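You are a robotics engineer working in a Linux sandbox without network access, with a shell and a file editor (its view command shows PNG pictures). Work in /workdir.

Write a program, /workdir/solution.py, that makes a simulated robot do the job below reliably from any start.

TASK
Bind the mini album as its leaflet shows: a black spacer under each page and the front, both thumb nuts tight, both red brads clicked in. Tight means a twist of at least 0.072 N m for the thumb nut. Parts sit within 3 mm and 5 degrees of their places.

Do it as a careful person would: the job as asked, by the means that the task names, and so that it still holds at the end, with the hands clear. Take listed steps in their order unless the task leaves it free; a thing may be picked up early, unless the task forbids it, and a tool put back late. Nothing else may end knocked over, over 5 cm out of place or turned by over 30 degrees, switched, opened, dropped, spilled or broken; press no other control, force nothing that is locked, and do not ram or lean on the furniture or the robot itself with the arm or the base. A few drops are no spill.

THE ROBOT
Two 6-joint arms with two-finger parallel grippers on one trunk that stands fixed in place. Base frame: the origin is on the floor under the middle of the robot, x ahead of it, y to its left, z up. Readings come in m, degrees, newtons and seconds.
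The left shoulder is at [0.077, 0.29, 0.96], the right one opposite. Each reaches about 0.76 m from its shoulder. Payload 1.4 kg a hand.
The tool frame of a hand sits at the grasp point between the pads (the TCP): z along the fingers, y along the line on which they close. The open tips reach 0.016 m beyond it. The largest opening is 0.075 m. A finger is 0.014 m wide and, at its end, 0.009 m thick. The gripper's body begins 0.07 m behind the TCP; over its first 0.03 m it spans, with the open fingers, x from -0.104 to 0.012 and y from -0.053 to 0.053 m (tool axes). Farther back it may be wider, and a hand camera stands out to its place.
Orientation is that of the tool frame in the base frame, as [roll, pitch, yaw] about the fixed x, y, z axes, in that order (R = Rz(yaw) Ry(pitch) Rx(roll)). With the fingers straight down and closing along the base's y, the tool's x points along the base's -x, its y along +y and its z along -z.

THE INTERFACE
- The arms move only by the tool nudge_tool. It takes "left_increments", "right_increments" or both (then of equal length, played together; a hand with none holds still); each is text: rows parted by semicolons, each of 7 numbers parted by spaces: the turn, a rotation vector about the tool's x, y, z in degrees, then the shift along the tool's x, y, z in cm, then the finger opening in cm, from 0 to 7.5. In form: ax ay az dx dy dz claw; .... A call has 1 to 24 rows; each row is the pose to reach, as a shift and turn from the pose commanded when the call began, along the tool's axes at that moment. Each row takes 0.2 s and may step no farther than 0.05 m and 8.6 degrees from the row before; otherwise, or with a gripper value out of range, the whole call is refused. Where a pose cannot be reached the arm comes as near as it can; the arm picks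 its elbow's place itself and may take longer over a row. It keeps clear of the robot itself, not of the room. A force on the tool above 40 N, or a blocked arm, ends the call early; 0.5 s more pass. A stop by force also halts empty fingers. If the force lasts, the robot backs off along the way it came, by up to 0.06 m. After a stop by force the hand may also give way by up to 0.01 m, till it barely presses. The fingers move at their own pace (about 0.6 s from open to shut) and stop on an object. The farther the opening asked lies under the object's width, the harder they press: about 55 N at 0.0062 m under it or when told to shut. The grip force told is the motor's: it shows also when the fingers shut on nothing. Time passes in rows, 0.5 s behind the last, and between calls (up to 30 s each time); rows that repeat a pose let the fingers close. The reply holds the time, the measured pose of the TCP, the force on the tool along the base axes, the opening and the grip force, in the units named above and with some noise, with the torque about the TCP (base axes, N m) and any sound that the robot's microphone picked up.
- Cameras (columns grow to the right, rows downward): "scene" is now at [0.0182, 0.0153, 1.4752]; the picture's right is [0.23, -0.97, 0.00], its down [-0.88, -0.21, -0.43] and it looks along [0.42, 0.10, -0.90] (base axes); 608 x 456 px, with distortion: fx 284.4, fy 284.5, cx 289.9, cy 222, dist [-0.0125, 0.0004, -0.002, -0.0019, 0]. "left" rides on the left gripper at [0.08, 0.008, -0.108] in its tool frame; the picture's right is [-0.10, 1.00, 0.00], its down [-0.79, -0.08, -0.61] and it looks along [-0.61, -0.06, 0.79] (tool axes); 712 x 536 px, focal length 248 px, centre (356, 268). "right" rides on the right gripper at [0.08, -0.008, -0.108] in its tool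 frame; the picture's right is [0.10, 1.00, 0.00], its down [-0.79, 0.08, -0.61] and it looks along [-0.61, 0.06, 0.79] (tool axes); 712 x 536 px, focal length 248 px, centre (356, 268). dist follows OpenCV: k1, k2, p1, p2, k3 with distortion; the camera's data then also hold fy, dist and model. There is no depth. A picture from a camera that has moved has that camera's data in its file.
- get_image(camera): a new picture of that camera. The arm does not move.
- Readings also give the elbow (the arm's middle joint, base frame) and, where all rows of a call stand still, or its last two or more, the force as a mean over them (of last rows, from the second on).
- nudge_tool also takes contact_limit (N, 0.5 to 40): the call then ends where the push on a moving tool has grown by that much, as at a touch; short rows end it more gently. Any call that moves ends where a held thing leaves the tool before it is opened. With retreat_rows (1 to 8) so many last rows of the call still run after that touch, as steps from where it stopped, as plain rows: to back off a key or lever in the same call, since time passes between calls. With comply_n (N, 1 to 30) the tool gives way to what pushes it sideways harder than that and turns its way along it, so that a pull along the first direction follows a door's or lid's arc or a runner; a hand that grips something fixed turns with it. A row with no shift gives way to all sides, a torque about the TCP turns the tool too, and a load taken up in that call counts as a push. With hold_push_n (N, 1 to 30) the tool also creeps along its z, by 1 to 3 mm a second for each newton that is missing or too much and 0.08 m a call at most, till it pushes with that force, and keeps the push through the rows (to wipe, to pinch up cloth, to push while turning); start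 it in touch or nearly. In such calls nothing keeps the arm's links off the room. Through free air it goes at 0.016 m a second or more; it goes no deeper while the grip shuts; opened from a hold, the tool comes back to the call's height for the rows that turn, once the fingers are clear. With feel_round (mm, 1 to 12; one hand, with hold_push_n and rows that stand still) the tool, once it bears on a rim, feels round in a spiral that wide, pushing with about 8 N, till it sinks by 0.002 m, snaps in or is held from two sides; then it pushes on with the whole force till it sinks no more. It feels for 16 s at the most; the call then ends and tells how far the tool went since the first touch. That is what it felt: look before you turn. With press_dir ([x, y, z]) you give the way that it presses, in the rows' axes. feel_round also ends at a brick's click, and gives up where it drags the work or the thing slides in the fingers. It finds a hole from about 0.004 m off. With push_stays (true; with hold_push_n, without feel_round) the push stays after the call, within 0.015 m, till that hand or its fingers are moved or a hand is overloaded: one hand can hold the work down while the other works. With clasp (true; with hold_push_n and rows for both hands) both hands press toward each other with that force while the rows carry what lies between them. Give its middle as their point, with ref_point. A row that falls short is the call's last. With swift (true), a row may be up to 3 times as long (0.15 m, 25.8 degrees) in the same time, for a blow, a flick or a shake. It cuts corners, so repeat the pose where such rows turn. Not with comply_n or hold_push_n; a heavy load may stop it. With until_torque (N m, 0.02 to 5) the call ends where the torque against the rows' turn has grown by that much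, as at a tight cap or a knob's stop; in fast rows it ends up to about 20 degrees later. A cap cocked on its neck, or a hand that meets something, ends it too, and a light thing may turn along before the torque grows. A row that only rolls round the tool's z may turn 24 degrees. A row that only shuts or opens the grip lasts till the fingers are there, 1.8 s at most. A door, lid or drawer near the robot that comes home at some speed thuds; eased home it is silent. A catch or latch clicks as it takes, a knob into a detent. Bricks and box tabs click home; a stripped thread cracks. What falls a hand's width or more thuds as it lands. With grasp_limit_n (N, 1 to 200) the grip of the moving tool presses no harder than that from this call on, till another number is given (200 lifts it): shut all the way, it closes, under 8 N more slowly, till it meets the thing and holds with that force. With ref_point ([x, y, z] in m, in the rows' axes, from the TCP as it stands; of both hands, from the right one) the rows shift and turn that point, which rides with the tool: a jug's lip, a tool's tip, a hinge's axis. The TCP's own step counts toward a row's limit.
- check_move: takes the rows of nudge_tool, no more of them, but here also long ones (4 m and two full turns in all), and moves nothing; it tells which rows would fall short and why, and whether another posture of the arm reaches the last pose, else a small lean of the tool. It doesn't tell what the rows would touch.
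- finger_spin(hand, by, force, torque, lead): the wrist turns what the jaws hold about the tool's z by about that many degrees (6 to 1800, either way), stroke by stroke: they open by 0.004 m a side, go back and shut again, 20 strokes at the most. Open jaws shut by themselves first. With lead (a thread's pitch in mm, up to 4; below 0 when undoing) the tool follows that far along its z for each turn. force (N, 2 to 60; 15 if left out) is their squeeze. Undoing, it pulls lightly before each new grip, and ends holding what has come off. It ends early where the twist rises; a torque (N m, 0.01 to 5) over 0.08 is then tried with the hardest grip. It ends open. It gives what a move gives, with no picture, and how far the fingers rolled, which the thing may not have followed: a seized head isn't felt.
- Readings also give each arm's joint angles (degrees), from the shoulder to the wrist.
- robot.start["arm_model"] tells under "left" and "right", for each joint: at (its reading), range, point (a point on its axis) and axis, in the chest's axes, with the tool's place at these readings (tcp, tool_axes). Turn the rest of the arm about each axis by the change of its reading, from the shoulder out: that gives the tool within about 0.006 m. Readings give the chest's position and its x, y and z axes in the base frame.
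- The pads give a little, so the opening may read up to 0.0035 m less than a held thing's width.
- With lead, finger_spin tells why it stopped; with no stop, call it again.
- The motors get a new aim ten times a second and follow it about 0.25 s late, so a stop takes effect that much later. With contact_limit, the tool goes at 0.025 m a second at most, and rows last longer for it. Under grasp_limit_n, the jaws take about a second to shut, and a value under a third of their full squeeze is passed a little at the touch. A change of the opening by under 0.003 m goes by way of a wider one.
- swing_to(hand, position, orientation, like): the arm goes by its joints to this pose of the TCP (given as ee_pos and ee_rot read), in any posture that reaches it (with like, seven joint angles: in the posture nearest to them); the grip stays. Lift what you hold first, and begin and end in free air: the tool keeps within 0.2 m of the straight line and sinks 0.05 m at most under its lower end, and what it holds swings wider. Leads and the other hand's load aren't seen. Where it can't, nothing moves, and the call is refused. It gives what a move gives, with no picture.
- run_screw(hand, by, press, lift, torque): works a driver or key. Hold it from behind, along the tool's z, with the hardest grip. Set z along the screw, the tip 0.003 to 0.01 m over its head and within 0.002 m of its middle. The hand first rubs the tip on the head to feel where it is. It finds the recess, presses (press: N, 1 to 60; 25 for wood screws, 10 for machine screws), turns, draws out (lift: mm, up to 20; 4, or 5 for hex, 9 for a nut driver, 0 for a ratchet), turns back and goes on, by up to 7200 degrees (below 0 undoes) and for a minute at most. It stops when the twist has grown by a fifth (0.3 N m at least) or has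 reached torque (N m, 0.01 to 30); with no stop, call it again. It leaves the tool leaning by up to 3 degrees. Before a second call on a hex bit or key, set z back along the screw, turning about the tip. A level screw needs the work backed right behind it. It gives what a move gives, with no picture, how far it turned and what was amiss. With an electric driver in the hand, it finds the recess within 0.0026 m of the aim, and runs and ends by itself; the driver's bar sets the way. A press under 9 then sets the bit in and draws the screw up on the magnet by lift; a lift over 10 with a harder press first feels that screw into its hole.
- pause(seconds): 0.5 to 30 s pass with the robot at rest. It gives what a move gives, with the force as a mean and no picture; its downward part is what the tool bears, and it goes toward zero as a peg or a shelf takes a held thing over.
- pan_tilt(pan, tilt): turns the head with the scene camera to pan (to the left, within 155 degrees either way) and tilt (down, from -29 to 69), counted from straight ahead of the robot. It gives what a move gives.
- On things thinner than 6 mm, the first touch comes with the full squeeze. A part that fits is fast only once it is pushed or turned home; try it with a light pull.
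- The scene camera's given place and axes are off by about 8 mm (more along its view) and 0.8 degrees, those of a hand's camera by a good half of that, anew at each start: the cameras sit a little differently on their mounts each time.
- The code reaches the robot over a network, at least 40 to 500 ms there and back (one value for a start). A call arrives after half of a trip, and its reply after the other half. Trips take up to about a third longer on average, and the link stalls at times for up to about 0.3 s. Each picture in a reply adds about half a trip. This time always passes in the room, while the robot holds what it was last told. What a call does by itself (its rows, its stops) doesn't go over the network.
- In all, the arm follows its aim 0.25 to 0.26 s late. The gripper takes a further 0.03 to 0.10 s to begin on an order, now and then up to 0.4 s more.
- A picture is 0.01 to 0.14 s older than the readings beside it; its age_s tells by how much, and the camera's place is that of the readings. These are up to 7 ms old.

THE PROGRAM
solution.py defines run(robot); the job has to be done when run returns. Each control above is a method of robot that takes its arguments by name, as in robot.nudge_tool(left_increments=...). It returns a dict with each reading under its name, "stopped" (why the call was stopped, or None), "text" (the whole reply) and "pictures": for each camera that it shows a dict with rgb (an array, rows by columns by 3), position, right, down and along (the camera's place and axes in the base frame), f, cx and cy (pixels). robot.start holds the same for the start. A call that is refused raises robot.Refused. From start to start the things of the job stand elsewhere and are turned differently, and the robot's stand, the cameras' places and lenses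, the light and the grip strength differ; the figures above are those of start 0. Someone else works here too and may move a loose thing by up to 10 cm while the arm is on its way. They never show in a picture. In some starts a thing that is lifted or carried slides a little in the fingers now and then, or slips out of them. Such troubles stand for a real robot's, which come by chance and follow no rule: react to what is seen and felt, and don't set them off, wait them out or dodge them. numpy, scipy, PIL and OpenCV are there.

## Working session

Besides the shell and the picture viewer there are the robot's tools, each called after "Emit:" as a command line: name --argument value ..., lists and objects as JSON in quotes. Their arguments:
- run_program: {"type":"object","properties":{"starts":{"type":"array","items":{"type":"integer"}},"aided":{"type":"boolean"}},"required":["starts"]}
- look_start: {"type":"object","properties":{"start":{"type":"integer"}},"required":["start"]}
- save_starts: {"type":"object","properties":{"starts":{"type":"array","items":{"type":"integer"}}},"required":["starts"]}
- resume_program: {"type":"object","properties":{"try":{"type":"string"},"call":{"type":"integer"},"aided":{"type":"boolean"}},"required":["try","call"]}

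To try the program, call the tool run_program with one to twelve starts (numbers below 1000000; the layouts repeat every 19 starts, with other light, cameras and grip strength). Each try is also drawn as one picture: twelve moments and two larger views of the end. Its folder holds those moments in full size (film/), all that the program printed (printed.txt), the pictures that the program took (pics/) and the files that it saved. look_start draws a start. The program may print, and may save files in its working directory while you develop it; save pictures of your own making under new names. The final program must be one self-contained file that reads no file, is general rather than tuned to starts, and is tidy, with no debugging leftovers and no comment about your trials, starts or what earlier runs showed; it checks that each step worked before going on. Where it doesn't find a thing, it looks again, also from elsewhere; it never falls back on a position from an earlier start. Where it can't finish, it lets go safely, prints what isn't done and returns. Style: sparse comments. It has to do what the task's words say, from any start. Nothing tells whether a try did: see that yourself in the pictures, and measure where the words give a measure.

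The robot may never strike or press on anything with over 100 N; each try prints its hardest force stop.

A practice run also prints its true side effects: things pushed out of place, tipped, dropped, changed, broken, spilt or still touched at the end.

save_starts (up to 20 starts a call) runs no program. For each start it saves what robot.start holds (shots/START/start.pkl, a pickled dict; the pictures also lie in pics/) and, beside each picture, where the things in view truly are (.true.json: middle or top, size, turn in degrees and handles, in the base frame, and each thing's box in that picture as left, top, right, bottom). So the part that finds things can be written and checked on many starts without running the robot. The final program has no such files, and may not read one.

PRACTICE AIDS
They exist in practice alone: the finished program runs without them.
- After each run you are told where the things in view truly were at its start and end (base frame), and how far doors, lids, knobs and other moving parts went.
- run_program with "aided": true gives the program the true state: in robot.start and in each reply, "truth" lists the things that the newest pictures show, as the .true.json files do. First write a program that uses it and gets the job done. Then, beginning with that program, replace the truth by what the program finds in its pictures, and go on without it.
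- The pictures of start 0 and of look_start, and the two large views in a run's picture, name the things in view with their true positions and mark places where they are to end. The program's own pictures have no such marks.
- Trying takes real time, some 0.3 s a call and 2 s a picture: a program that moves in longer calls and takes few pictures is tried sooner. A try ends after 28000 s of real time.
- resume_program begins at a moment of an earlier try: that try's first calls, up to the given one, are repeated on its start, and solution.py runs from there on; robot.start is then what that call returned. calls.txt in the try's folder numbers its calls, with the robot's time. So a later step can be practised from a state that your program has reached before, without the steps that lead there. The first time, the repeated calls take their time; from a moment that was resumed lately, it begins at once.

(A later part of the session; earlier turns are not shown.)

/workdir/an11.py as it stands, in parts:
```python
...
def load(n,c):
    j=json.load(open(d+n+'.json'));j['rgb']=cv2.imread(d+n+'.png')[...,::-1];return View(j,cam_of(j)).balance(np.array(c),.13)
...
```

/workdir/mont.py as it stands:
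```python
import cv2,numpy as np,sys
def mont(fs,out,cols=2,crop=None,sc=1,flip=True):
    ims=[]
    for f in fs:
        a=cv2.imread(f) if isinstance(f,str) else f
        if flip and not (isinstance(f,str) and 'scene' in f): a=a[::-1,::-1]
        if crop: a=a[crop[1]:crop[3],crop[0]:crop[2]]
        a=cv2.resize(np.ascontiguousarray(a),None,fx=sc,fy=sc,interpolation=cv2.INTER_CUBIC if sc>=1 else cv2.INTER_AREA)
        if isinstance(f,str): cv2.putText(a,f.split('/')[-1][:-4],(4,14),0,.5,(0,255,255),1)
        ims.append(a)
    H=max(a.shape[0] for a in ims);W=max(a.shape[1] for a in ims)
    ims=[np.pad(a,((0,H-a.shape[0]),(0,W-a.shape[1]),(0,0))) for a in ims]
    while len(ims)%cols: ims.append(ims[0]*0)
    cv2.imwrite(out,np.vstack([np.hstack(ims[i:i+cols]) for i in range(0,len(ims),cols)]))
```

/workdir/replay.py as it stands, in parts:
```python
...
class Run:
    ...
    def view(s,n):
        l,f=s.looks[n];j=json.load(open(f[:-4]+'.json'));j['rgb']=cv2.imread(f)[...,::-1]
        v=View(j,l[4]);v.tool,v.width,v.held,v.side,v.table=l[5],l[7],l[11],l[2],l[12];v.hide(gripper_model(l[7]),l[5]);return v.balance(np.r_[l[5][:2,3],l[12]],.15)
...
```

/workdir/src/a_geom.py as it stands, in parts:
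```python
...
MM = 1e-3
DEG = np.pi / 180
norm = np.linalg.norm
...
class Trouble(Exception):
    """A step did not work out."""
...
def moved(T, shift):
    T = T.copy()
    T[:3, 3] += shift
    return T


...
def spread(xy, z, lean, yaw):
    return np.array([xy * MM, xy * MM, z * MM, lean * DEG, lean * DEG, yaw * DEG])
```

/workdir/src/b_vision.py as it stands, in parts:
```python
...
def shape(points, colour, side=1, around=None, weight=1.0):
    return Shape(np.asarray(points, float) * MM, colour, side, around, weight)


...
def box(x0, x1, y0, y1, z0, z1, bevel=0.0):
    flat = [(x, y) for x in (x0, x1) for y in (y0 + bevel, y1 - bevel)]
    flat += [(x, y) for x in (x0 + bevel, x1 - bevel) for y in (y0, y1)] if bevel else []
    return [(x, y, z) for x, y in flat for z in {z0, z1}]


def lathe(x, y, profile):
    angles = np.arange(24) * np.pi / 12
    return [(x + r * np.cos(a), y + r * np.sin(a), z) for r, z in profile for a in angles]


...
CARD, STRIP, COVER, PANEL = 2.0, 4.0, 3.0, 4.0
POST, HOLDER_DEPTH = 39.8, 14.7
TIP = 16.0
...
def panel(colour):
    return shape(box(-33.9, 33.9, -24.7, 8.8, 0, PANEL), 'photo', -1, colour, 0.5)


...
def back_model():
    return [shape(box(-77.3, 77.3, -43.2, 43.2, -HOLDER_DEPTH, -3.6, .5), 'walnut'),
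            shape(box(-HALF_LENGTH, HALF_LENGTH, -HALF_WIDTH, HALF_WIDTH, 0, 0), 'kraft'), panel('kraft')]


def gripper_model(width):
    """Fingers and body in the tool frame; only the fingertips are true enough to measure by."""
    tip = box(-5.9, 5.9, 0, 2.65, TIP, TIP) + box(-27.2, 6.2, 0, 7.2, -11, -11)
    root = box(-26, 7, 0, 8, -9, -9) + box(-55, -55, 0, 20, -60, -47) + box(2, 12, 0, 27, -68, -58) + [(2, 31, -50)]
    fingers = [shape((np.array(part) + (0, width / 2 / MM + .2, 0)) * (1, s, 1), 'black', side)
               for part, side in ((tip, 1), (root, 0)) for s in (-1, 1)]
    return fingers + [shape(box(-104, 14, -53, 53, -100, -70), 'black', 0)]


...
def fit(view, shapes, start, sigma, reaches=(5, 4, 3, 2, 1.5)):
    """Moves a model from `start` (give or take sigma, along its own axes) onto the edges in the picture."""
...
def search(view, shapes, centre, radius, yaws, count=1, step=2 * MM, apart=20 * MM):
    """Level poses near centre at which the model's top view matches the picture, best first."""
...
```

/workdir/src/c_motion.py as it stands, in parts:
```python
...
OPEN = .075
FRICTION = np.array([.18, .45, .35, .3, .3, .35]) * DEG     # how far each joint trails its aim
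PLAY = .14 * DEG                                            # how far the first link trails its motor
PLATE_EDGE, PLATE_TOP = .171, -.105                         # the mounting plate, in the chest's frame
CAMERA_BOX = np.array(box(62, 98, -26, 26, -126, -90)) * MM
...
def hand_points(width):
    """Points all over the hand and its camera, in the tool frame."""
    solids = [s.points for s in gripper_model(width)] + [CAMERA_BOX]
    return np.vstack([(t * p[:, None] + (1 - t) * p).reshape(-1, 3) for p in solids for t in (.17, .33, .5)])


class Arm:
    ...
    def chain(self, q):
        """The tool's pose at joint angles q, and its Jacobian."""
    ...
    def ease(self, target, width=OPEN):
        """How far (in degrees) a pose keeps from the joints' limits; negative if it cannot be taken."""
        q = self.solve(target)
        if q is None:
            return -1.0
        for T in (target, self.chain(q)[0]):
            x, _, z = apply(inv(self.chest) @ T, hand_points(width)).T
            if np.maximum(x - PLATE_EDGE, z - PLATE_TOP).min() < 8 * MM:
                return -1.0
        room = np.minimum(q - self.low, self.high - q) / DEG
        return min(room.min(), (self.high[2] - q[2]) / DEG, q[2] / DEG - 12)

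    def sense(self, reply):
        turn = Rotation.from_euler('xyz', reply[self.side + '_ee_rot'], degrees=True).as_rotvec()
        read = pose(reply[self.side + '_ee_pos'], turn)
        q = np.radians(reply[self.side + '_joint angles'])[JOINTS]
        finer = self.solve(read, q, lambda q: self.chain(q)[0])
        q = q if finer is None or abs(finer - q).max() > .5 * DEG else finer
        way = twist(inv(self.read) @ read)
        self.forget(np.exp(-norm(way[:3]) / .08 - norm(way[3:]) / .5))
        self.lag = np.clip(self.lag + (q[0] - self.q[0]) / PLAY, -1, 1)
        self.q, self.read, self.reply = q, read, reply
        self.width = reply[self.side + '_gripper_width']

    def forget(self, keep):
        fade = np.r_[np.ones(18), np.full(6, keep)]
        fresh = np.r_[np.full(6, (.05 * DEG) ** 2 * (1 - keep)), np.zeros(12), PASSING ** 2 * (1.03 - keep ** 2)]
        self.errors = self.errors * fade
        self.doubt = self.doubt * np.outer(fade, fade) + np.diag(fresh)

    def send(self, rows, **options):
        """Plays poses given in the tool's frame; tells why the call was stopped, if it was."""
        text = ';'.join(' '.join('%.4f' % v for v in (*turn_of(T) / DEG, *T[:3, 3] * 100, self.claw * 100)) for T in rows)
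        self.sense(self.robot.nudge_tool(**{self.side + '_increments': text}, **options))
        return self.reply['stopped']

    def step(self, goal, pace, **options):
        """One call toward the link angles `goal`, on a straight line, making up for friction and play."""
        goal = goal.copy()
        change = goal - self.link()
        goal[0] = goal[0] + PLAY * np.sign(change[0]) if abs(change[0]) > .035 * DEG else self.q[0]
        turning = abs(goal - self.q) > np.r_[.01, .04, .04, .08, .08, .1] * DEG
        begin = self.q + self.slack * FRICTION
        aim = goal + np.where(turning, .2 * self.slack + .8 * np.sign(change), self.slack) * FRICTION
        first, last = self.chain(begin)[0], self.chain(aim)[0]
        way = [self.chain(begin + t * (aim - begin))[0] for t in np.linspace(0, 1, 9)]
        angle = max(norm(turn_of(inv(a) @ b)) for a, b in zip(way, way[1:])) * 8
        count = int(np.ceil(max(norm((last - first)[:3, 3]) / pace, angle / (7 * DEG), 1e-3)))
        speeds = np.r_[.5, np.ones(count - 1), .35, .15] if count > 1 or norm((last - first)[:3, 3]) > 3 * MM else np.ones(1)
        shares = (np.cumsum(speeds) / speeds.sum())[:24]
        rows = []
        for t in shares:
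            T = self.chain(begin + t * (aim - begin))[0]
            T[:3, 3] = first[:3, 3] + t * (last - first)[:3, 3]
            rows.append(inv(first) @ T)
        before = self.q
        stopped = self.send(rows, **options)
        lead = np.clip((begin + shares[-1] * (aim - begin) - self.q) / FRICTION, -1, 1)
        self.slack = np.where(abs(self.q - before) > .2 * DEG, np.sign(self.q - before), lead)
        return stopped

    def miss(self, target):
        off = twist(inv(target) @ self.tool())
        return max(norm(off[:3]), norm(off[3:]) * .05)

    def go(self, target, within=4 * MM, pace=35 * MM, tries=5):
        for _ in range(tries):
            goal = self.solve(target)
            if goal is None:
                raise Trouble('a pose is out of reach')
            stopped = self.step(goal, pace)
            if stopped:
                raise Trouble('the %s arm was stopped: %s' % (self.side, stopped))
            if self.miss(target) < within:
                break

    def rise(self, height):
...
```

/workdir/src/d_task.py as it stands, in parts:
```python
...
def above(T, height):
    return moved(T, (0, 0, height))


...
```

```bash
cd /workdir && cat src/z_debug.py && cat lib.py replay.py dims.py
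```

```text
# ---- dev only
import pickle, traceback, time as _time
np.set_printoptions(suppress=True, linewidth=200, precision=2)
_U = spread(1, 1, 1, 1)
_S = dict(n=0, job=None, depth=0, t=0)
_LOG = []
_F = open('trace.txt', 'w')


def _p(*a):
    print('%5.0f' % _S['t'], ' ' * _S['depth'], *a, flush=True, file=_F)


def _draw(view, items, sc=2, pad=25):
    im = cv2.resize(np.clip(view.rgb[..., ::-1] * 125, 0, 255).astype('u1'), None, fx=sc, fy=sc, interpolation=cv2.INTER_CUBIC); U = []
    for shapes, C, hidden in items:
        keep = view.hidden; view.hidden = hidden
        for s, p, n in outline(view, shapes, C):
            if len(p) < 3: continue
            u = view.pixels(apply(C, p)); o, w = trace(view, s, u, n, 2); U.append(u)
            for a, b, c in zip(u, o, w): cv2.circle(im, tuple(np.round(((a + .5) * sc - .5) * 4).astype(int)), 3, (0, 255, 0) if c > .3 and abs(b) < 1 else (0, 0, 255), -1, cv2.LINE_AA, 2)
        view.hidden = keep
    return im


def _flush():
    v = _S.get('view')
    if v is not None and v.fits:
        items = [(s, C, h) for sc, s, C, h in v.fits.values()]
        im = _draw(v, items)
        cv2.imwrite('o%03d.jpg' % v.num, im if v.dist is not None else im[::-1, ::-1][230:, 200:-200], [1, 85])
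    _S['view'] = None


_init0 = View.__init__
def _init(self, picture, camera):
    _init0(self, picture, camera); _flush(); _S['n'] += 1; self.num = _S['n']; self.fits = {}; _S['view'] = self
View.__init__ = _init
_fit0 = fit
def fit(view, shapes, start, sigma, reaches=(5, 4, 3, 2, 1.5)):
    f = _fit0(view, shapes, start, sigma, reaches)
    k = (shapes[0].colour, len(shapes))
    if reaches[-1] <= 1.5:
        if f.score >= view.fits.get(k, (0,))[0]: view.fits[k] = (f.score, shapes, inv(view.camera) @ f.T, view.hidden.copy())
        _LOG.append(('fit', view.num, k, view.camera, start, f))
        if _S.get('quiet') != view.num or 1: _S.setdefault('fits', []).append((view.num, k[0], round(f.score, 2), f.seen, twist(inv(start) @ f.T) / _U))
    return f
_look0 = Arm.look
def _look(self, table):
    v = _look0(self, table)
    _LOG.append(('look', v.num, self.side, v.picture if _KEEP else None, v.camera, self.tool(), self.mount, self.width, self.q, self.lag, self.read, self.held, table, _S['t']))
    return v
Arm.look = _look
_KEEP = False


def _fits():
    F = _S.pop('fits', [])
    best = {}
    for f in F: best.setdefault(f[:2], []).append(f)
    for k, L in best.items():
        b = max(L, key=lambda f: f[2]); _p('  o%03d' % b[0], *b[1:], '(%d fits)' % len(L) if len(L) > 1 else '')


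def _wrap(cls, name, after=None, before=None, nest=True):
    if not hasattr(cls, name): return
    f0 = getattr(cls, name)
    def f(self, *a, **k):
        if before: _fits(); _p(name, before(self, *a, **k))
        _S['depth'] += nest
        try: r = f0(self, *a, **k)
        except Trouble as e:
            _fits(); _p(name, 'TROUBLE', e); raise
        finally: _S['depth'] -= nest
        if after: _fits(); _p(name, '->', after(self, r, *a, **k))
        return r
    setattr(cls, name, f)


def _xyz(T): return 'None' if T is None else '%s yaw %.1f lean %.1f' % (np.round(T[:3, 3] * 1000, 1), yaw_of(T) / DEG, lean_of(T) / DEG)
_sense0 = Arm.sense
def _sense(self, reply):
    _sense0(self, reply); _S['t'] = reply['t']
    _LOG.append(('sense', self.side, self.q, self.read, reply[self.side + '_wrist_force'], reply[self.side + '_wrist_torque'], self.width, reply['t']))
    txt = reply['text']
    for line in txt.split('\n'):
        if any(w in line.lower() for w in ('reach', 'sound', 'click', 'thud', 'crack', 'heard', 'stop', 'spin', 'twist', 'felt', 'turned')): _p('TEXT', line[:260])
    if reply['stopped']: _p('STOPPED', reply['stopped'])
Arm.sense = _sense
_step0 = Arm.step
def _step(self, goal, pace, **k):
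    q0, s0 = self.link(), self.slack
    r = _step0(self, goal, pace, **k)
    _LOG.append(('step', self.side, q0, goal, self.link(), s0))
    _S['steps'] = _S.get('steps', 0) + 1
    return r
Arm.step = _step
def _goafter(self, r, target, *a, **k):
    T = self.tool(); n = _S.pop('steps', 0)
    return '%s x%d off %s %s F %s w %.1f' % (np.round(target[:3, 3] * 1000), n, (T - target)[:3, 3] * 1000, turn_of(T @ inv(target)) / DEG, self.reply[self.side + '_wrist_force'], self.width * 1000)
_wrap(Arm, 'go', _goafter, nest=False)
_wrap(Arm, 'grip', lambda s, r, *a, **k: 'w %.1f f %s' % (s.width * 1000, s.reply[s.side + '_grip_force']), nest=False)
_learn0 = Arm.learn
def _learn(self, view, found, known):
    rel = inv(view.camera) @ found.T; b = twist(inv(known) @ self.actual(view.link) @ self.mount @ rel) / _U
    _learn0(self, view, found, known); _fits()
    _p('learn', b, '->', twist(inv(known) @ view.camera @ rel) / _U)
Arm.learn = _learn
_wrap(Job, 'calibrate', lambda s, r, a: '%s J %s sag %s base %s tool %s' % (a.side, a.errors[:6] / DEG, a.errors[6:9] / DEG, a.errors[9:12] / MM, a.errors[12:18] / _U))
_wrap(Job, 'find_album', lambda s, r: _xyz(s.album))
_wrap(Job, 'survey', lambda s, r, sheets, *a: '\n' + '\n'.join('      %s %s' % (h.name, _xyz(h.T)) for h in sheets))
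_wrap(Job, 'plan', lambda s, r, sheet, *a: r and '%s cost %.0f %s grip %s tilt %.0f' % (sheet.name, r[0], r[1].side, np.round(r[2][:3, 3] * 1000), np.degrees(np.arcsin(r[2][2, 0])) * -1), nest=False)
_wrap(Job, 'sight', lambda s, r, arm, sheet, *a: '%s %s' % (r, _xyz(sheet.T)), nest=False)
_wrap(Job, 'hole_offsets', lambda s, r, *a: (r / MM).ravel(), nest=False)
_wrap(Job, 'take', lambda s, r, *a: r)
_wrap(Job, 'lies_home', lambda s, r, *a: r)
_wrap(Job, 'bind', None, lambda s, sheet: '==== ' + sheet.name)
exec(_EXTRA) if '_EXTRA' in globals() else None
_run0 = run
def run(robot):
    try: _run0(robot)
    except Exception: _fits(); print(traceback.format_exc()[-700:]); _p(traceback.format_exc())
    _flush(); pickle.dump([tuple(tuple(x) if isinstance(x, Fit) else x for x in l) for l in _LOG], open('log.pkl', 'wb'))
import glob,pickle,json
from scipy.optimize import least_squares
src=''.join(open(f).read() for f in sorted(glob.glob('/workdir/src/[a-y]_*.py')))
exec(compile(src,'sol','exec'))
np.set_printoptions(suppress=True,linewidth=200,precision=2)
from mont import mont
def cam_of(pic):
    T=np.eye(4);T[:3,:3]=Rotation.from_matrix(np.array([pic['right'],pic['down'],pic['along']]).T).as_matrix();T[:3,3]=pic['position'];return T
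def draw(view,items,sc=3,pad=15):
    im=cv2.resize(np.clip(view.rgb[...,::-1]*125,0,255).astype('u1'),None,fx=sc,fy=sc,interpolation=cv2.INTER_CUBIC);U=[]
    hid=cv2.resize(view.hidden,None,fx=sc,fy=sc,interpolation=cv2.INTER_NEAREST)
    cv2.drawContours(im,cv2.findContours(hid,cv2.RETR_LIST,cv2.CHAIN_APPROX_NONE)[0],-1,(255,0,255),1)
    for shapes,T in items:
        C=inv(view.camera)@T
        for s,p,n in outline(view,shapes,C):
            if len(p)<3: continue
            u=view.pixels(apply(C,p));o,w=trace(view,s,u,n,2);U.append(u)
            for a,b,c in zip(u,o,w): cv2.circle(im,tuple(np.round(((a+.5)*sc-.5)*4).astype(int)),3,(0,255,0) if c>.3 and abs(b)<1 else (0,0,255),-1,cv2.LINE_AA,2)
    if not U: return im[::sc,::sc]
    U=np.vstack(U);a=np.maximum(U.min(0)-pad,0).astype(int)*sc;b=(U.max(0)+pad).astype(int)*sc
    return im[a[1]:b[1],a[0]:b[0]]
from lib import *
import os
class Run:
    def __init__(s,d):
        s.d=d='runs/'+d;s.L=pickle.load(open(d+'/log.pkl','rb'));s.looks={}
        P=sorted([f for f in os.listdir(d+'/pics') if f.endswith('.png') and 'scene' not in f and not f.startswith('000')],key=lambda f:int(f.split('_')[0]))
        for l,f in zip([l for l in s.L if l[0]=='look'],P): s.looks[l[1]]=(l,d+'/pics/'+f)
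    def view(s,n):
        l,f=s.looks[n];j=json.load(open(f[:-4]+'.json'));j['rgb']=cv2.imread(f)[...,::-1]
        v=View(j,l[4]);v.tool,v.width,v.held,v.side,v.table=l[5],l[7],l[11],l[2],l[12];v.hide(gripper_model(l[7]),l[5]);return v.balance(np.r_[l[5][:2,3],l[12]],.15)
    def fits(s,n,colour):
        F=[l for l in s.L if l[0]=='fit' and l[1]==n and l[2][0]==colour]
        l=max(F,key=lambda l:l[5][2]);return s.looks[n][0][4]@inv(l[3])@l[5][0],l[5][2]
def crop(v,p,r,sc=6,gain=125):
    u=v.project(np.array(p)).astype(int);im=np.clip(v.rgb[...,::-1]*gain,0,255).astype('u1');im=np.pad(im,((200,200),(200,200),(0,0)));u=u+200
    return cv2.resize(im[u[1]-r[1]:u[1]+r[1],u[0]-r[0]:u[0]+r[0]],None,fx=sc,fy=sc,interpolation=cv2.INTER_CUBIC)
from lib import *
from scipy.sparse import lil_matrix
def sdist(u,e):
    h=cv2.convexHull(u.astype('f4'),returnPoints=False).ravel();a=u[h];t=np.roll(a,-1,0)-a
    k=norm(t,axis=1)>1e-6;a=a[k];t=t[k]
    n=t[:,::-1]*(1,-1)/norm(t,axis=1)[:,None];n*=np.sign(((a-u.mean(0))*n).sum(1))[:,None]
    return (e@n.T-(a*n).sum(1)).max(1)
def refine(build,P,items,its=3):
    # items: [view,T]
    keys=list(P);x=np.array([P[k] for k in keys],float);x0=x.copy()
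    for it in range(its):
        m=build(**dict(zip(keys,x)));H=np.eye(len(x))*.3;g=.3*(x0-x);rs=[]
        ms=[build(**dict(zip(keys,x+.05*d))) for d in np.eye(len(x))]
        for I in items:
            v,T=I[:2];f=fit(v,m,T,spread(6,8,5,4) if len(I)<3 else I[2],(3,2,1.5));I[1]=f.T;C=inv(v.camera)@f.T
            E=[]
            for s,p,n in outline(v,m,C):
                if len(p)<3:continue
                u=v.pixels(apply(C,p));o,w=trace(v,s,u,n,2);E.append(([i for i,a in enumerate(m) if a is s][0],u+o[:,None]*n,w*s.weight))
            res=lambda mm,CC:np.concatenate([sdist(v.pixels(apply(CC,mm[i].points)),e) for i,e,w in E])
            r=res(m,C);w=np.concatenate([e[2] for e in E])*np.maximum(1-(r/2)**2,0)**2
            Jp=np.stack([res(m,C@pose(d[:3],d[3:]))-r for d in np.eye(6)*1e-5],1)/1e-5
            Jx=np.stack([res(a,C)-r for a in ms],1)/.05
            A=Jp.T@(Jp*w[:,None])+np.diag((spread(6,8,5,4) if len(I)<3 else I[2])**-2.);B=Jp.T@(Jx*w[:,None])
            H+=Jx.T@(Jx*w[:,None])-B.T@inv(A)@B;g+=-Jx.T@(w*r)+B.T@inv(A)@(Jp.T@(w*r));rs.append(np.sqrt(np.average(r*r,weights=w)))
        x+=np.linalg.solve(H,g)
        print(round(np.mean(rs),3),{k:round(float(a),2) for k,a in zip(keys,x)})
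    return dict(zip(keys,x))
```

```bash
cd /workdir && cat an11.py | head -60; cat an19.py | head -40; cat mont.py; ls runs; ls runs/002_start0/pics | tr '\n' ' '; python3 -c "
import json
d=json.load(open('shots/0/pics/000_scene.true.json'))
print(json.dumps(d)[:3500])"
```

```text
from dims import *
d='runs/002_start0/pics/'
def load(n,c):
    j=json.load(open(d+n+'.json'));j['rgb']=cv2.imread(d+n+'.png')[...,::-1];return View(j,cam_of(j)).balance(np.array(c),.13)
ims=[]
def rect(v,T,r=(80,45),s=4):
    X,Y=np.meshgrid(np.arange(-r[0],r[0],1/s),np.arange(r[1],-r[1],-1/s))
    o=np.clip(v.sample(v.project(apply(T,np.dstack([X,Y,0*X])*MM)))[0][...,::-1]*125,0,255).astype('u1')
    for x in range(-r[0],r[0],10): cv2.line(o,((x+r[0])*s,0),((x+r[0])*s,8),(0,255,255)); cv2.putText(o,str(x),((x+r[0])*s-8,20),0,.35,(0,255,255))
    return o
for n,m,c,y in [('015_left',spacer_model(),(.412,.16,.762),38),('026_right',page_model('cream'),(.514,-.134,.76),58),('013_left',front_model(),(.328,.275,.761),-45),('010_left',page_model('blue'),(.259,.115,.76),-143)]:
    v=load(n,c);sc,T=search(v,m,np.array(c),.03,(y+np.arange(-9,10,3))*DEG)[0]
    f=fit(v,m,T,spread(6,8,5,4),(10,8,6,4,3,2,1.5));print(n,sc,f.score,twist(inv(level(c,y*DEG))@f.T)/spread(1,1,1,1))
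    if n=='015_left':ims.append(rect(v,f.T@pose((0,0,-.004))))
    ims.append(draw(v,[(m,f.T)],2))
def block(l=40,w=12.5,h=10,r=7.4,hh=8,top=10.3,x=25): return [shape(box(-l,l,-w,w,-h,0),'pine')]+[shape(lathe(s*x,0,[(r,0),(r,hh),(r*.6,top)]),'red') for s in(-1,1)]
def nut(r=9,hh=11.5,top=13.5,r2=.6): return [shape(lathe(0,0,[(r,0),(r,hh),(r*r2,top)]),'brass')]
B=[];N=[]
for n in ('028_right','030_right','026_right','008_left'):
    c=np.array((.637,-.031,.755));v=load(n,c)
    if 'right' in n: v.camera=moved(v.camera,(0,0,-.005))
    sc,T=search(v,block(),c,.05,(-58+np.arange(-9,10,3))*DEG)[0]
    f=fit(v,block(),T,spread(6,8,2,4),(10,8,6,4,3,2,1.5));print(n,sc,f.score,twist(inv(level(c,-58*DEG))@f.T)/spread(1,1,1,1));B.append([v,f.T,spread(6,8,2,4)])
    if 'right' in n:
      for c2 in ((.578,-.046,.745),(.683,-.138,.745)):
        T=f.T@inv(level(c,-58*DEG))@level(c2,0);g=fit(v,nut(),T,spread(3,1,.5,.1),(10,8,6,4,3,2,1.5));N.append([v,g.T,spread(3,.5,.3,.1)]);print('nut',g.score,twist(inv(T)@g.T)/spread(1,1,1,1))
P=refine(lambda **k:block(**k),dict(l=40,w=12.5,h=10,r=7.4,hh=8,top=10.3),B[:2],3)
Q=refine(lambda **k:nut(r=9,**k),dict(hh=11.5,top=13.5,r2=.6),N,3)
ims+=[draw(b[0],[(block(**P),b[1])],3) for b in B[:2]]+[draw(b[0],[(nut(**Q),b[1])],5) for b in N[2:3]]
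mont(ims,'v/a.png',3)
from replay import *
from dims import *
items=[]
for d,ns in (('006_start3',(2,3,4,5,6,10,11,12,13,14,15)),('006_start0',(2,3,4,5,6,10,11,12)),('008_start9',(2,3,4,5,6,8))):
    r=Run(d)
    for n in ns:
        v=r.view(n);T,sc=r.fits(n,'walnut')
        if v.held is not None: v.hide(spacer_model(),r.fits(n,'black')[0])
        v.raw=None;items.append([v,T])
OUT=pickle.load(open('cal.pkl','rb'));k=0
for s in (0,3):
  LOG,PICS,M=pickle.load(open(f'runs/003_start{s}/log.pkl','rb'))
  for i,p in enumerate(PICS):
    if p['tag']=='grip':continue
    o=OUT[k];k+=1
    if i%23==0:
        mx=np.max([q['pic']['rgb'].mean(2) for q in PICS if q['h']==p['h'] and q['w']>.07],0); hid=cv2.dilate((mx<88).astype('u1'),np.ones((3,3)))
    if p['tag']!='view' or i%23 not in (3,5,6,9,10):continue
    v=View(p['pic'],o[7]);v.hidden=hid.copy();T=o[7]@o[5];v.balance(T[:3,3],.15);v.raw=None
    items.append([v,T])
def build(hx,hy,h0,h1,rt,rb,rc,by,px,py0,py1,pz,qx,qy,top):
    hold=sum([box(-hx+i,hx-i,-hy+i,hy-i,z,z,max(rc-.6*i,.01)) for i,z in ((rt,h1),(.3*rt,h1-.3*rt),(0,h1-rt),(0,h0+rb),(rb,h0))],[])
    return [shape(hold,'walnut'),shape(box(-62.5,62.5,-by,by,0,0),'kraft'),shape(box(-px,px,py0,py1,0,pz),'photo',-1,'kraft',.5)]+[shape(lathe(s*qx,qy,[(2.25,0),(2.5,top-1.6),(1.2,top)]),'brass',weight=2) for s in(-1,1)]
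P=dict(hx=77.5,hy=43.5,h0=-14.7,h1=-2.5,rt=2.5,rb=1,rc=1.5,by=29,px=33.9,py0=-24.7,py1=8.8,pz=4,qx=40,qy=20.6,top=39.8)
P=refine(build,P,items,5)
m=build(**P)
print(np.array([fit(v,m,T,spread(3,3,1.5,2),(2,1.5)).score for v,T in items]))
pickle.dump(P,open('P.pkl','wb'))
mont([draw(items[i][0],[(m,items[i][1])],3,8) for i in (9,2,-3)],'v/a.png',3)
import cv2,numpy as np,sys
def mont(fs,out,cols=2,crop=None,sc=1,flip=True):
    ims=[]
    for f in fs:
        a=cv2.imread(f) if isinstance(f,str) else f
        if flip and not (isinstance(f,str) and 'scene' in f): a=a[::-1,::-1]
        if crop: a=a[crop[1]:crop[3],crop[0]:crop[2]]
        a=cv2.resize(np.ascontiguousarray(a),None,fx=sc,fy=sc,interpolation=cv2.INTER_CUBIC if sc>=1 else cv2.INTER_AREA)
        if isinstance(f,str): cv2.putText(a,f.split('/')[-1][:-4],(4,14),0,.5,(0,255,255),1)
        ims.append(a)
    H=max(a.shape[0] for a in ims);W=max(a.shape[1] for a in ims)
    ims=[np.pad(a,((0,H-a.shape[0]),(0,W-a.shape[1]),(0,0))) for a in ims]
    while len(ims)%cols: ims.append(ims[0]*0)
    cv2.imwrite(out,np.vstack([np.hstack(ims[i:i+cols]) for i in range(0,len(ims),cols)]))
002_start0
003_start0
003_start3
004_start0
005_start0
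006_start0
006_start3
007_start0
007_start3
007_start9
008_start0
008_start9
000_left.json 000_left.png 000_right.json 000_right.png 000_scene.json 000_scene.png 003_left.json 003_left.png 006_left.json 006_left.png 008_left.json 008_left.png 010_left.json 010_left.png 013_left.json 013_left.png 015_left.json 015_left.png 019_right.json 019_right.png 021_right.json 021_right.png 023_right.json 023_right.png 026_right.json 026_right.png 028_right.json 028_right.png 030_right.json 030_right.png 031_scene.json 031_scene.png {"time_s": 0.0, "things": [{"name": "spacer strip", "centre": [0.412, 0.16, 0.76], "size": [0.125, 0.016, 0.004], "yaw": 38.0, "tilt": 0, "foot_top_z": [0.758, 0.762], "box": [262, 183, 284, 219]}, {"name": "album page", "centre": [0.259, 0.115, 0.761], "size": [0.125, 0.058, 0.006], "yaw": -143.0, "tilt": 0, "foot_top_z": [0.758, 0.764], "box": [255, 229, 293, 279]}, {"name": "spacer strip", "centre": [0.441, 0.123, 0.76], "size": [0.125, 0.016, 0.004], "yaw": 38.0, "tilt": 0, "foot_top_z": [0.758, 0.762], "box": [276, 177, 300, 213]}, {"name": "album page", "centre": [0.59, -0.182, 0.761], "size": [0.125, 0.058, 0.006], "yaw": 58.0, "tilt": 0, "foot_top_z": [0.758, 0.764]}, {"name": "spacer strip", "centre": [0.47, 0.086, 0.76], "size": [0.125, 0.016, 0.004], "yaw": 38.0, "tilt": 0, "foot_top_z": [0.758, 0.762], "box": [291, 173, 314, 207]}, {"name": "album page", "centre": [0.514, -0.134, 0.761], "size": [0.125, 0.058, 0.006], "yaw": 58.0, "tilt": 0, "foot_top_z": [0.758, 0.764], "box": [356, 173, 397, 211]}, {"name": "spacer strip", "centre": [0.498, 0.049, 0.76], "size": [0.125, 0.016, 0.004], "yaw": 38.0, "tilt": 0, "foot_top_z": [0.758, 0.762], "box": [306, 166, 329, 201]}, {"name": "album page", "centre": [0.206, 0.188, 0.761], "size": [0.125, 0.058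, 0.006], "yaw": -143.0, "tilt": 0, "foot_top_z": [0.758, 0.764], "box": [223, 241, 257, 278]}, {"name": "spacer strip", "centre": [0.527, 0.012, 0.76], "size": [0.125, 0.016, 0.004], "yaw": 38.0, "tilt": 0, "foot_top_z": [0.758, 0.762], "box": [319, 161, 343, 196]}, {"name": "album front", "centre": [0.328, 0.275, 0.759], "size": [0.125, 0.058, 0.003], "yaw": -45.0, "tilt": 0, "foot_top_z": [0.758, 0.761], "box": [199, 199, 249, 237]}, {"name": "thumb nut", "centre": [0.578, -0.046, 0.752], "size": [0.018, 0.018, 0.014], "yaw": -148.0, "tilt": 0, "foot_top_z": [0.745, 0.758], "box": [348, 166, 355, 173]}, {"name": "berry brad", "centre": [0.624, -0.009, 0.757], "size": [0.015, 0.015, 0.016], "yaw": -148.0, "tilt": 0, "foot_top_z": [0.749, 0.766], "box": [340, 151, 345, 157]}, {"name": "thumb nut", "centre": [0.683, -0.138, 0.752], "size": [0.018, 0.018, 0.014], "yaw": -134.0, "tilt": 0, "foot_top_z": [0.745, 0.758], "box": [382, 146, 389, 152]}, {"name": "berry brad", "centre": [0.65, -0.052, 0.757], "size": [0.015, 0.015, 0.016], "yaw": -148.0, "tilt": 0, "foot_top_z": [0.749, 0.766]}, {"name": "page rest", "centre": [0.233, 0.152, 0.751], "size": [0.16, 0.072, 0.013], "yaw": -53.0, "tilt": 0, "foot_top_z": [0.745, 0.758], "box": [224, 238, 292, 277]}, {"name": "album back", "centre": [0.377, -0.026, 0.778], "size": [0.125, 0.058, 0.042], "yaw": -45.0, "tilt": 0, "foot_top_z": [0.757, 0.799], "box": [310, 205, 359, 245]}]}
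```

View /workdir/start0/pics/000_scene.png

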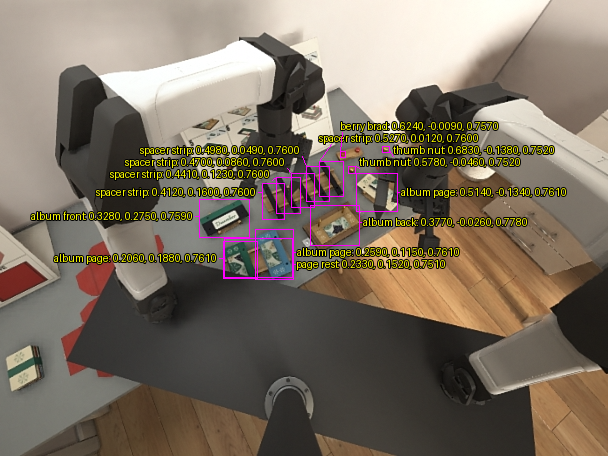

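```bash
cd /workdir && python3 -c "
from mont import *
mont(['runs/002_start0/pics/028_right.png','runs/002_start0/pics/030_right.png'],'v/a.png',2,sc=1.25)"; python3 - <<'E'
import json,glob,numpy as np
for s in range(19):
    T={}
    for f in glob.glob(f'/workdir/shots/{s}/pics/*.true.json'):
        for t in json.load(open(f))['things']:
            T[(t['name'],tuple(t['centre']))]=t
    o=[]
    for (n,c),t in T.items():
        if n in('thumb nut','berry brad'): o.append('%s(%.3f,%.3f r%.3f l%.3f)'%(n[6:7],c[0],c[1],np.hypot(c[0]-.06,c[1]+.3),np.hypot(c[0]-.06,c[1]-.3)))
    print(s,' '.join(sorted(o)), [ (n,c) for n,c in T if n not in ('thumb nut','berry brad','spacer strip','album page','album front','album back','page rest')])
E
```

```text
0 b(0.624,-0.009 r0.635 l0.643) b(0.650,-0.052 r0.640 l0.687) n(0.578,-0.046 r0.577 l0.623) n(0.683,-0.138 r0.644 l0.762) []
1 b(0.634,-0.072 r0.618 l0.684) b(0.671,-0.105 r0.641 l0.733) n(0.590,-0.096 r0.568 l0.662) n(0.599,-0.039 r0.599 l0.637) []
2 b(0.635,-0.006 r0.646 l0.651) b(0.667,-0.044 r0.659 l0.698) n(0.619,-0.065 r0.606 l0.668) n(0.646,-0.097 r0.620 l0.708) [('cover rest', (0.327, 0.229, 0.751))]
3 b(0.637,-0.021 r0.641 l0.660) b(0.670,-0.059 r0.656 l0.708) n(0.592,-0.100 r0.568 l0.666) n(0.652,-0.123 r0.618 l0.728) [('cover rest', (0.3, 0.264, 0.751))]
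4 b(0.617,0.001 r0.633 l0.632) b(0.646,-0.040 r0.641 l0.677) n(0.582,-0.061 r0.574 l0.635) n(0.679,-0.113 r0.647 l0.744) []
5 b(0.689,-0.055 r0.675 l0.722) b(0.721,-0.094 r0.692 l0.770) n(0.506,-0.051 r0.511 l0.568) n(0.678,-0.125 r0.642 l0.750) [('cover rest', (0.327, 0.228, 0.751))]
6 b(0.619,-0.106 r0.592 l0.691) b(0.662,-0.131 r0.625 l0.740) n(0.599,-0.056 r0.592 l0.646) n(0.626,0.015 r0.648 l0.634) [('cover rest', (0.343, 0.235, 0.751))]
7 b(0.679,-0.069 r0.661 l0.721) b(0.724,-0.090 r0.696 l0.770) n(0.486,-0.093 r0.474 l0.580) n(0.608,-0.128 r0.574 l0.695) [('cover rest', (0.339, 0.239, 0.751))]
8 b(0.656,-0.053 r0.645 l0.693) b(0.694,-0.085 r0.669 l0.742) n(0.599,-0.069 r0.586 l0.653) n(0.664,-0.159 r0.620 l0.759) [('cover rest', (0.36, 0.218, 0.751))]
9 b(0.637,-0.037 r0.634 l0.668) b(0.677,-0.066 r0.660 l0.717) n(0.597,-0.076 r0.582 l0.656) n(0.620,0.024 r0.647 l0.624) []
10 b(0.611,-0.017 r0.619 l0.636) b(0.656,-0.040 r0.650 l0.686) n(0.572,-0.059 r0.566 l0.625) n(0.666,-0.131 r0.629 l0.744) [('cover rest', (0.334, 0.24, 0.751))]
11 b(0.698,-0.014 r0.699 l0.711) b(0.737,-0.045 r0.723 l0.760) n(0.618,-0.070 r0.604 l0.670) n(0.622,0.015 r0.644 l0.630) [('cover rest', (0.332, 0.254, 0.751))]
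12 b(0.614,-0.009 r0.626 l0.634) b(0.646,-0.048 r0.638 l0.682) n(0.582,-0.047 r0.580 l0.627) n(0.672,-0.133 r0.634 l0.750) []
13 b(0.645,-0.053 r0.635 l0.683) b(0.683,-0.084 r0.659 l0.732) n(0.600,-0.106 r0.574 l0.676) n(0.670,-0.162 r0.625 l0.765) []
14 b(0.690,-0.048 r0.679 l0.720) b(0.719,-0.088 r0.692 l0.765) n(0.484,-0.076 r0.480 l0.567) n(0.602,-0.070 r0.589 l0.656) []
15 b(0.662,-0.107 r0.632 l0.727) b(0.707,-0.129 r0.669 l0.776) n(0.598,-0.027 r0.603 l0.630) n(0.616,-0.067 r0.603 l0.666) [('cover rest', (0.326, 0.277, 0.751))]
16 b(0.642,-0.012 r0.649 l0.660) b(0.667,-0.055 r0.655 l0.703) n(0.504,-0.064 r0.503 l0.574) n(0.584,-0.074 r0.571 l0.644) []
17 b(0.651,-0.021 r0.654 l0.673) b(0.686,-0.056 r0.672 l0.720) n(0.619,-0.057 r0.610 l0.663) n(0.661,-0.092 r0.636 l0.718) [('cover rest', (0.325, 0.256, 0.751))]
18 b(0.675,-0.018 r0.677 l0.692) b(0.722,-0.034 r0.713 l0.741) n(0.574,-0.035 r0.578 l0.614) n(0.625,-0.064 r0.612 l0.672) []
```

View /workdir/v/a.png

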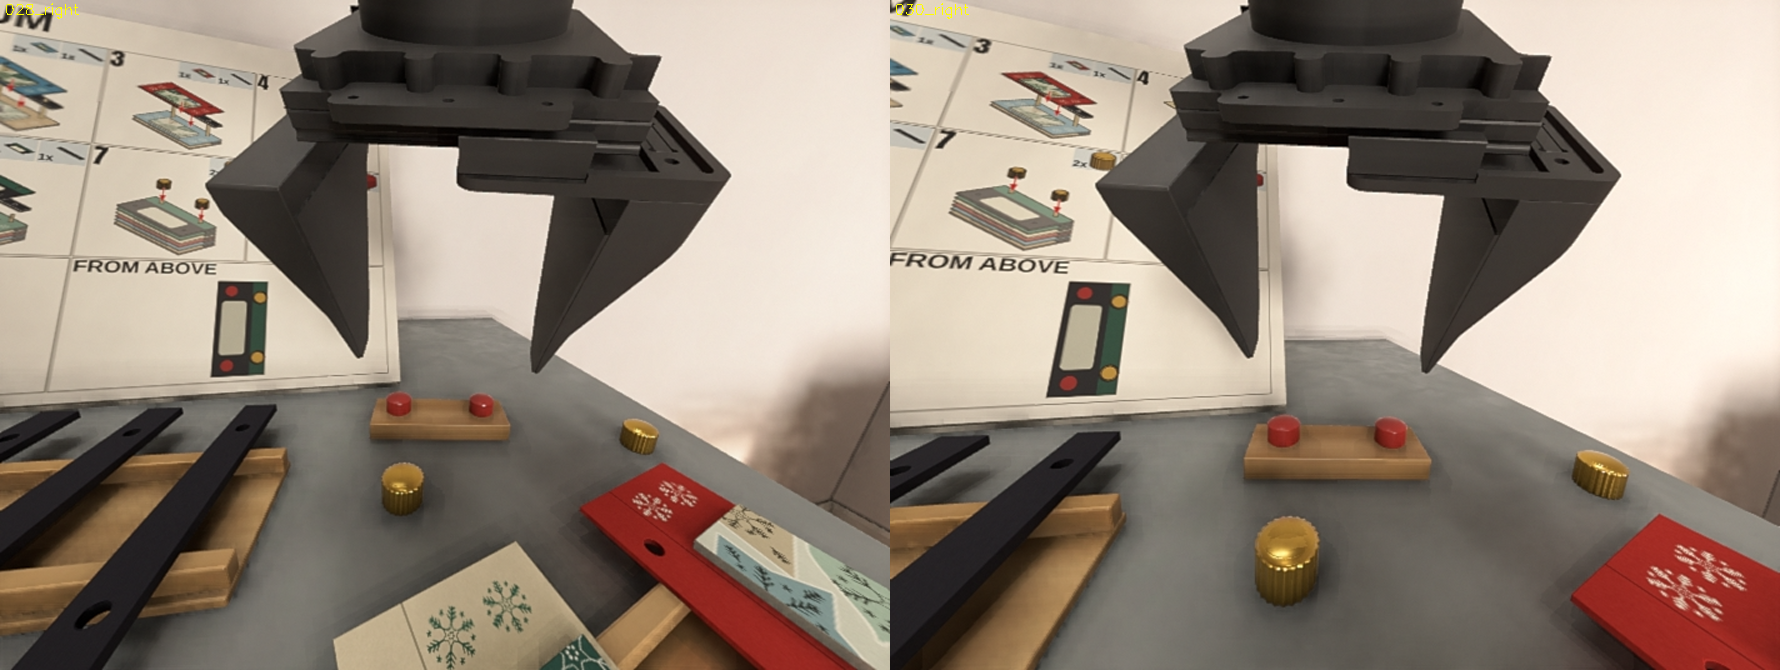

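```bash
cd /workdir && python3 - <<'E'
import re
p='src/b_vision.py';s=open(p).read()
s=s.replace("POST, HOLDER_DEPTH = 39.8, 14.7","POST, HOLDER_DEPTH = 39.3, 14.3")
s=s.replace("box(-33.9, 33.9, -24.7, 8.8, 0, PANEL)","box(-33.85, 33.85, -24.8, 8.9, 0, PANEL)")
s=s.replace("""    return [shape(box(-77.3, 77.3, -43.2, 43.2, -HOLDER_DEPTH, -3.6, .5), 'walnut'),
""","""    layers = ((1.8, -3.05), (.55, -3.6), (0, -4.85), (0, 1.3 - HOLDER_DEPTH), (1.3, -HOLDER_DEPTH))
    holder = [p for i, z in layers for p in box(i - 77.5, 77.5 - i, i - 44, 44 - i, z, z, 1.4 - .6 * i)]
    return [shape(holder, 'walnut'),
""")
s=s.replace("""def gripper_model(width):""","""def nut_model():
    return [shape(lathe(0, 0, [(9, 0), (9, 10.8), (5.4, 13.3)]), 'brass')]


def brad_model():
    return [shape(lathe(0, 0, [(7.2, 0), (7.2, 8), (4.3, 10)]), 'red')]


def gripper_model(width):""")
open(p,'w').write(s)

p='src/c_motion.py';s=open(p).read()
s=s.replace("""FRICTION = np.array([.18, .45, .35, .3, .3, .35]) * DEG     # how far each joint trails its aim
""","""FRICTION = np.array([.17, .5, .3, .2, .28, .33]) * DEG      # how far each joint trails its aim
CREEP = np.array([.2, .19, .3, .3, .28, .35]) * DEG         # the travel over which that builds up
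""")
s=s.replace("""    solids = [s.points for s in gripper_model(width)] + [CAMERA_BOX]
""","""    half = width / 2 / MM + 29
    solids = [s.points for s in gripper_model(width)] + [CAMERA_BOX, np.array(box(-72, 0, -half, half, -60, -29)) * MM]
""")
s=s.replace("for T in (target, self.chain(q)[0]):","for T in (moved(target, -self.errors[9:12]), self.chain(q)[0]):")
s=s.replace("""        self.lag = np.clip(self.lag + (q[0] - self.q[0]) / PLAY, -1, 1)
""","""        self.lag = np.clip(self.lag + (q[0] - self.q[0]) / PLAY, -1, 1)
        self.slack = self.slack_after(q - self.q)
""")
s=s.replace("""    def forget(self, keep):""","""    def slack_after(self, change):
        way = np.sign(change)
        return way + (self.slack - way) * np.exp(-abs(change) / CREEP)

    def forget(self, keep):""")
a=s.index("        turning = abs(goal");b=s.index("        first, last =")
s=s[:a]+"""        begin = self.q + self.slack * FRICTION
        aim = goal + self.slack_after(goal - self.q) * FRICTION
        if norm(self.chain(self.q)[1][:3] @ change) < 2 * MM:
            aim -= .2 * (aim - begin)
"""+s[b:]
a=s.index("        before = self.q\n");b=s.index("    def miss(")
s=s[:a]+"""        return self.send(rows, **options)

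"""+s[b:]
s=s.replace("""            if self.miss(target) < within:
                break
""","""            if until() if until else self.miss(target) < within:
                break
            if 'out of reach' in self.reply['text'] and self.miss(target) > 4 * MM:
                raise Trouble('the %s arm falls short of a pose' % self.side)
""").replace("pace=35 * MM, tries=5):","pace=35 * MM, tries=5, until=None):")
open(p,'w').write(s)
E
grep -h "reach" runs/006_start0/trace.txt | head -3; cat > an20.py <<'E'
from replay import *
ims=[]
for d,ns in (('006_start3',(4,)),('006_start0',(4,)),('008_start9',(4,))):
    r=Run(d)
    for n in ns:
        v=r.view(n);t=v.table
        for nm,m,z,rad in(('nut',nut_model(),0,8),('brad',brad_model(),10,6.5)):
            pat=[shape(lathe(0,0,[(17,0)]),'table' if nm=='nut' else 'pine'),shape(lathe(0,0,[(rad,0)]),m[0].colour)]
            F=search(v,m,np.array([.5,-.05,t+(z+6)*MM]),.25,[0],5)
            for sc,T in F:
                f=fit(v,m,above(T,-6*MM),spread(6,1,.5,.1),(6,4,3,2,1.5))
                print(d,n,nm,round(sc,2),f.T[:3,3]*1000,round(f.score,2),f.seen)
        ims.append(np.clip(v.rgb[...,::-1]*125,0,255).astype('u1'))
mont(ims,'v/a.png',3,sc=.8)
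E
python3 an20.py
```

```text
  126    TEXT left hand out of reach, approached as far as the arm can: row 1 (row 1: the arm would meet the robot's body; short by 0.015 m and 1.0 degrees)
  127    TEXT left hand out of reach, approached as far as the arm can: row 1 (row 1: the arm would meet the robot's body; short by 0.015 m and 0.0 degrees)
  128    TEXT left hand out of reach, approached as far as the arm can: row 1 (row 1: the arm would meet the robot's body; short by 0.011 m and 0.0 degrees)
006_start3 4 nut 0.38 [577.2  -94.62 753.37] 0.47 38
006_start3 4 nut 0.35 [ 631.11 -112.46  753.38] 0.49 35
006_start3 4 nut 0.21 [436.17 -50.03 753.48] 0.26 53
006_start3 4 nut 0.18 [362.88  17.32 753.54] 0.2 55
006_start3 4 nut 0.15 [414.95 -46.92 753.44] 0.14 50
006_start3 4 brad 0.48 [ 562.82 -134.18  763.6 ] 0.38 42
006_start3 4 brad 0.39 [637.54 -52.86 763.64] 0.48 21
006_start3 4 brad 0.35 [606.56 -20.59 763.59] 0.45 20
006_start3 4 brad 0.31 [ 582.66 -149.13  763.52] 0.37 35
006_start3 4 brad 0.23 [ 549.85 -151.99  763.59] 0.12 24
006_start0 4 nut 0.42 [ 655.24 -135.4   762.62] 0.64 33
006_start0 4 nut 0.29 [558.67 -51.44 762.51] 0.59 29
006_start0 4 nut 0.18 [426.61 -43.79 762.36] 0.22 46
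006_start0 4 nut 0.17 [362.52  18.67 762.47] 0.24 45
006_start0 4 nut 0.12 [406.24 -35.07 762.46] 0.21 48
006_start0 4 brad 0.42 [ 578.39 -125.66  772.61] 0.41 32
006_start0 4 brad 0.4 [ 563.91 -155.64  772.42] 0.39 41
006_start0 4 brad 0.33 [ 603.09 -150.17  772.27] 0.59 34
006_start0 4 brad 0.32 [593.39 -19.52 772.42] 0.68 19
006_start0 4 brad 0.32 [622.1  -56.43 772.66] 0.45 20
008_start9 4 nut 0.31 [570.93 -69.4  764.5 ] 0.55 29
008_start9 4 nut 0.28 [587.04  19.88 764.84] 0.57 21
008_start9 4 nut 0.16 [363.02  19.2  764.54] 0.29 42
008_start9 4 nut 0.13 [423.81 -43.61 764.7 ] 0.4 43
008_start9 4 nut 0.12 [406.21 -30.04 764.72] 0.4 43
008_start9 4 brad 0.45 [ 556.14 -121.98  774.8 ] 0.55 31
008_start9 4 brad 0.42 [ 525.5  -166.7   774.77] 0.5 36
008_start9 4 brad 0.41 [ 540.64 -142.8   774.43] 0.45 38
008_start9 4 brad 0.38 [638.7  -59.28 774.62] 0.58 19
008_start9 4 brad 0.36 [604.18 -33.83 774.85] 0.5 18
```

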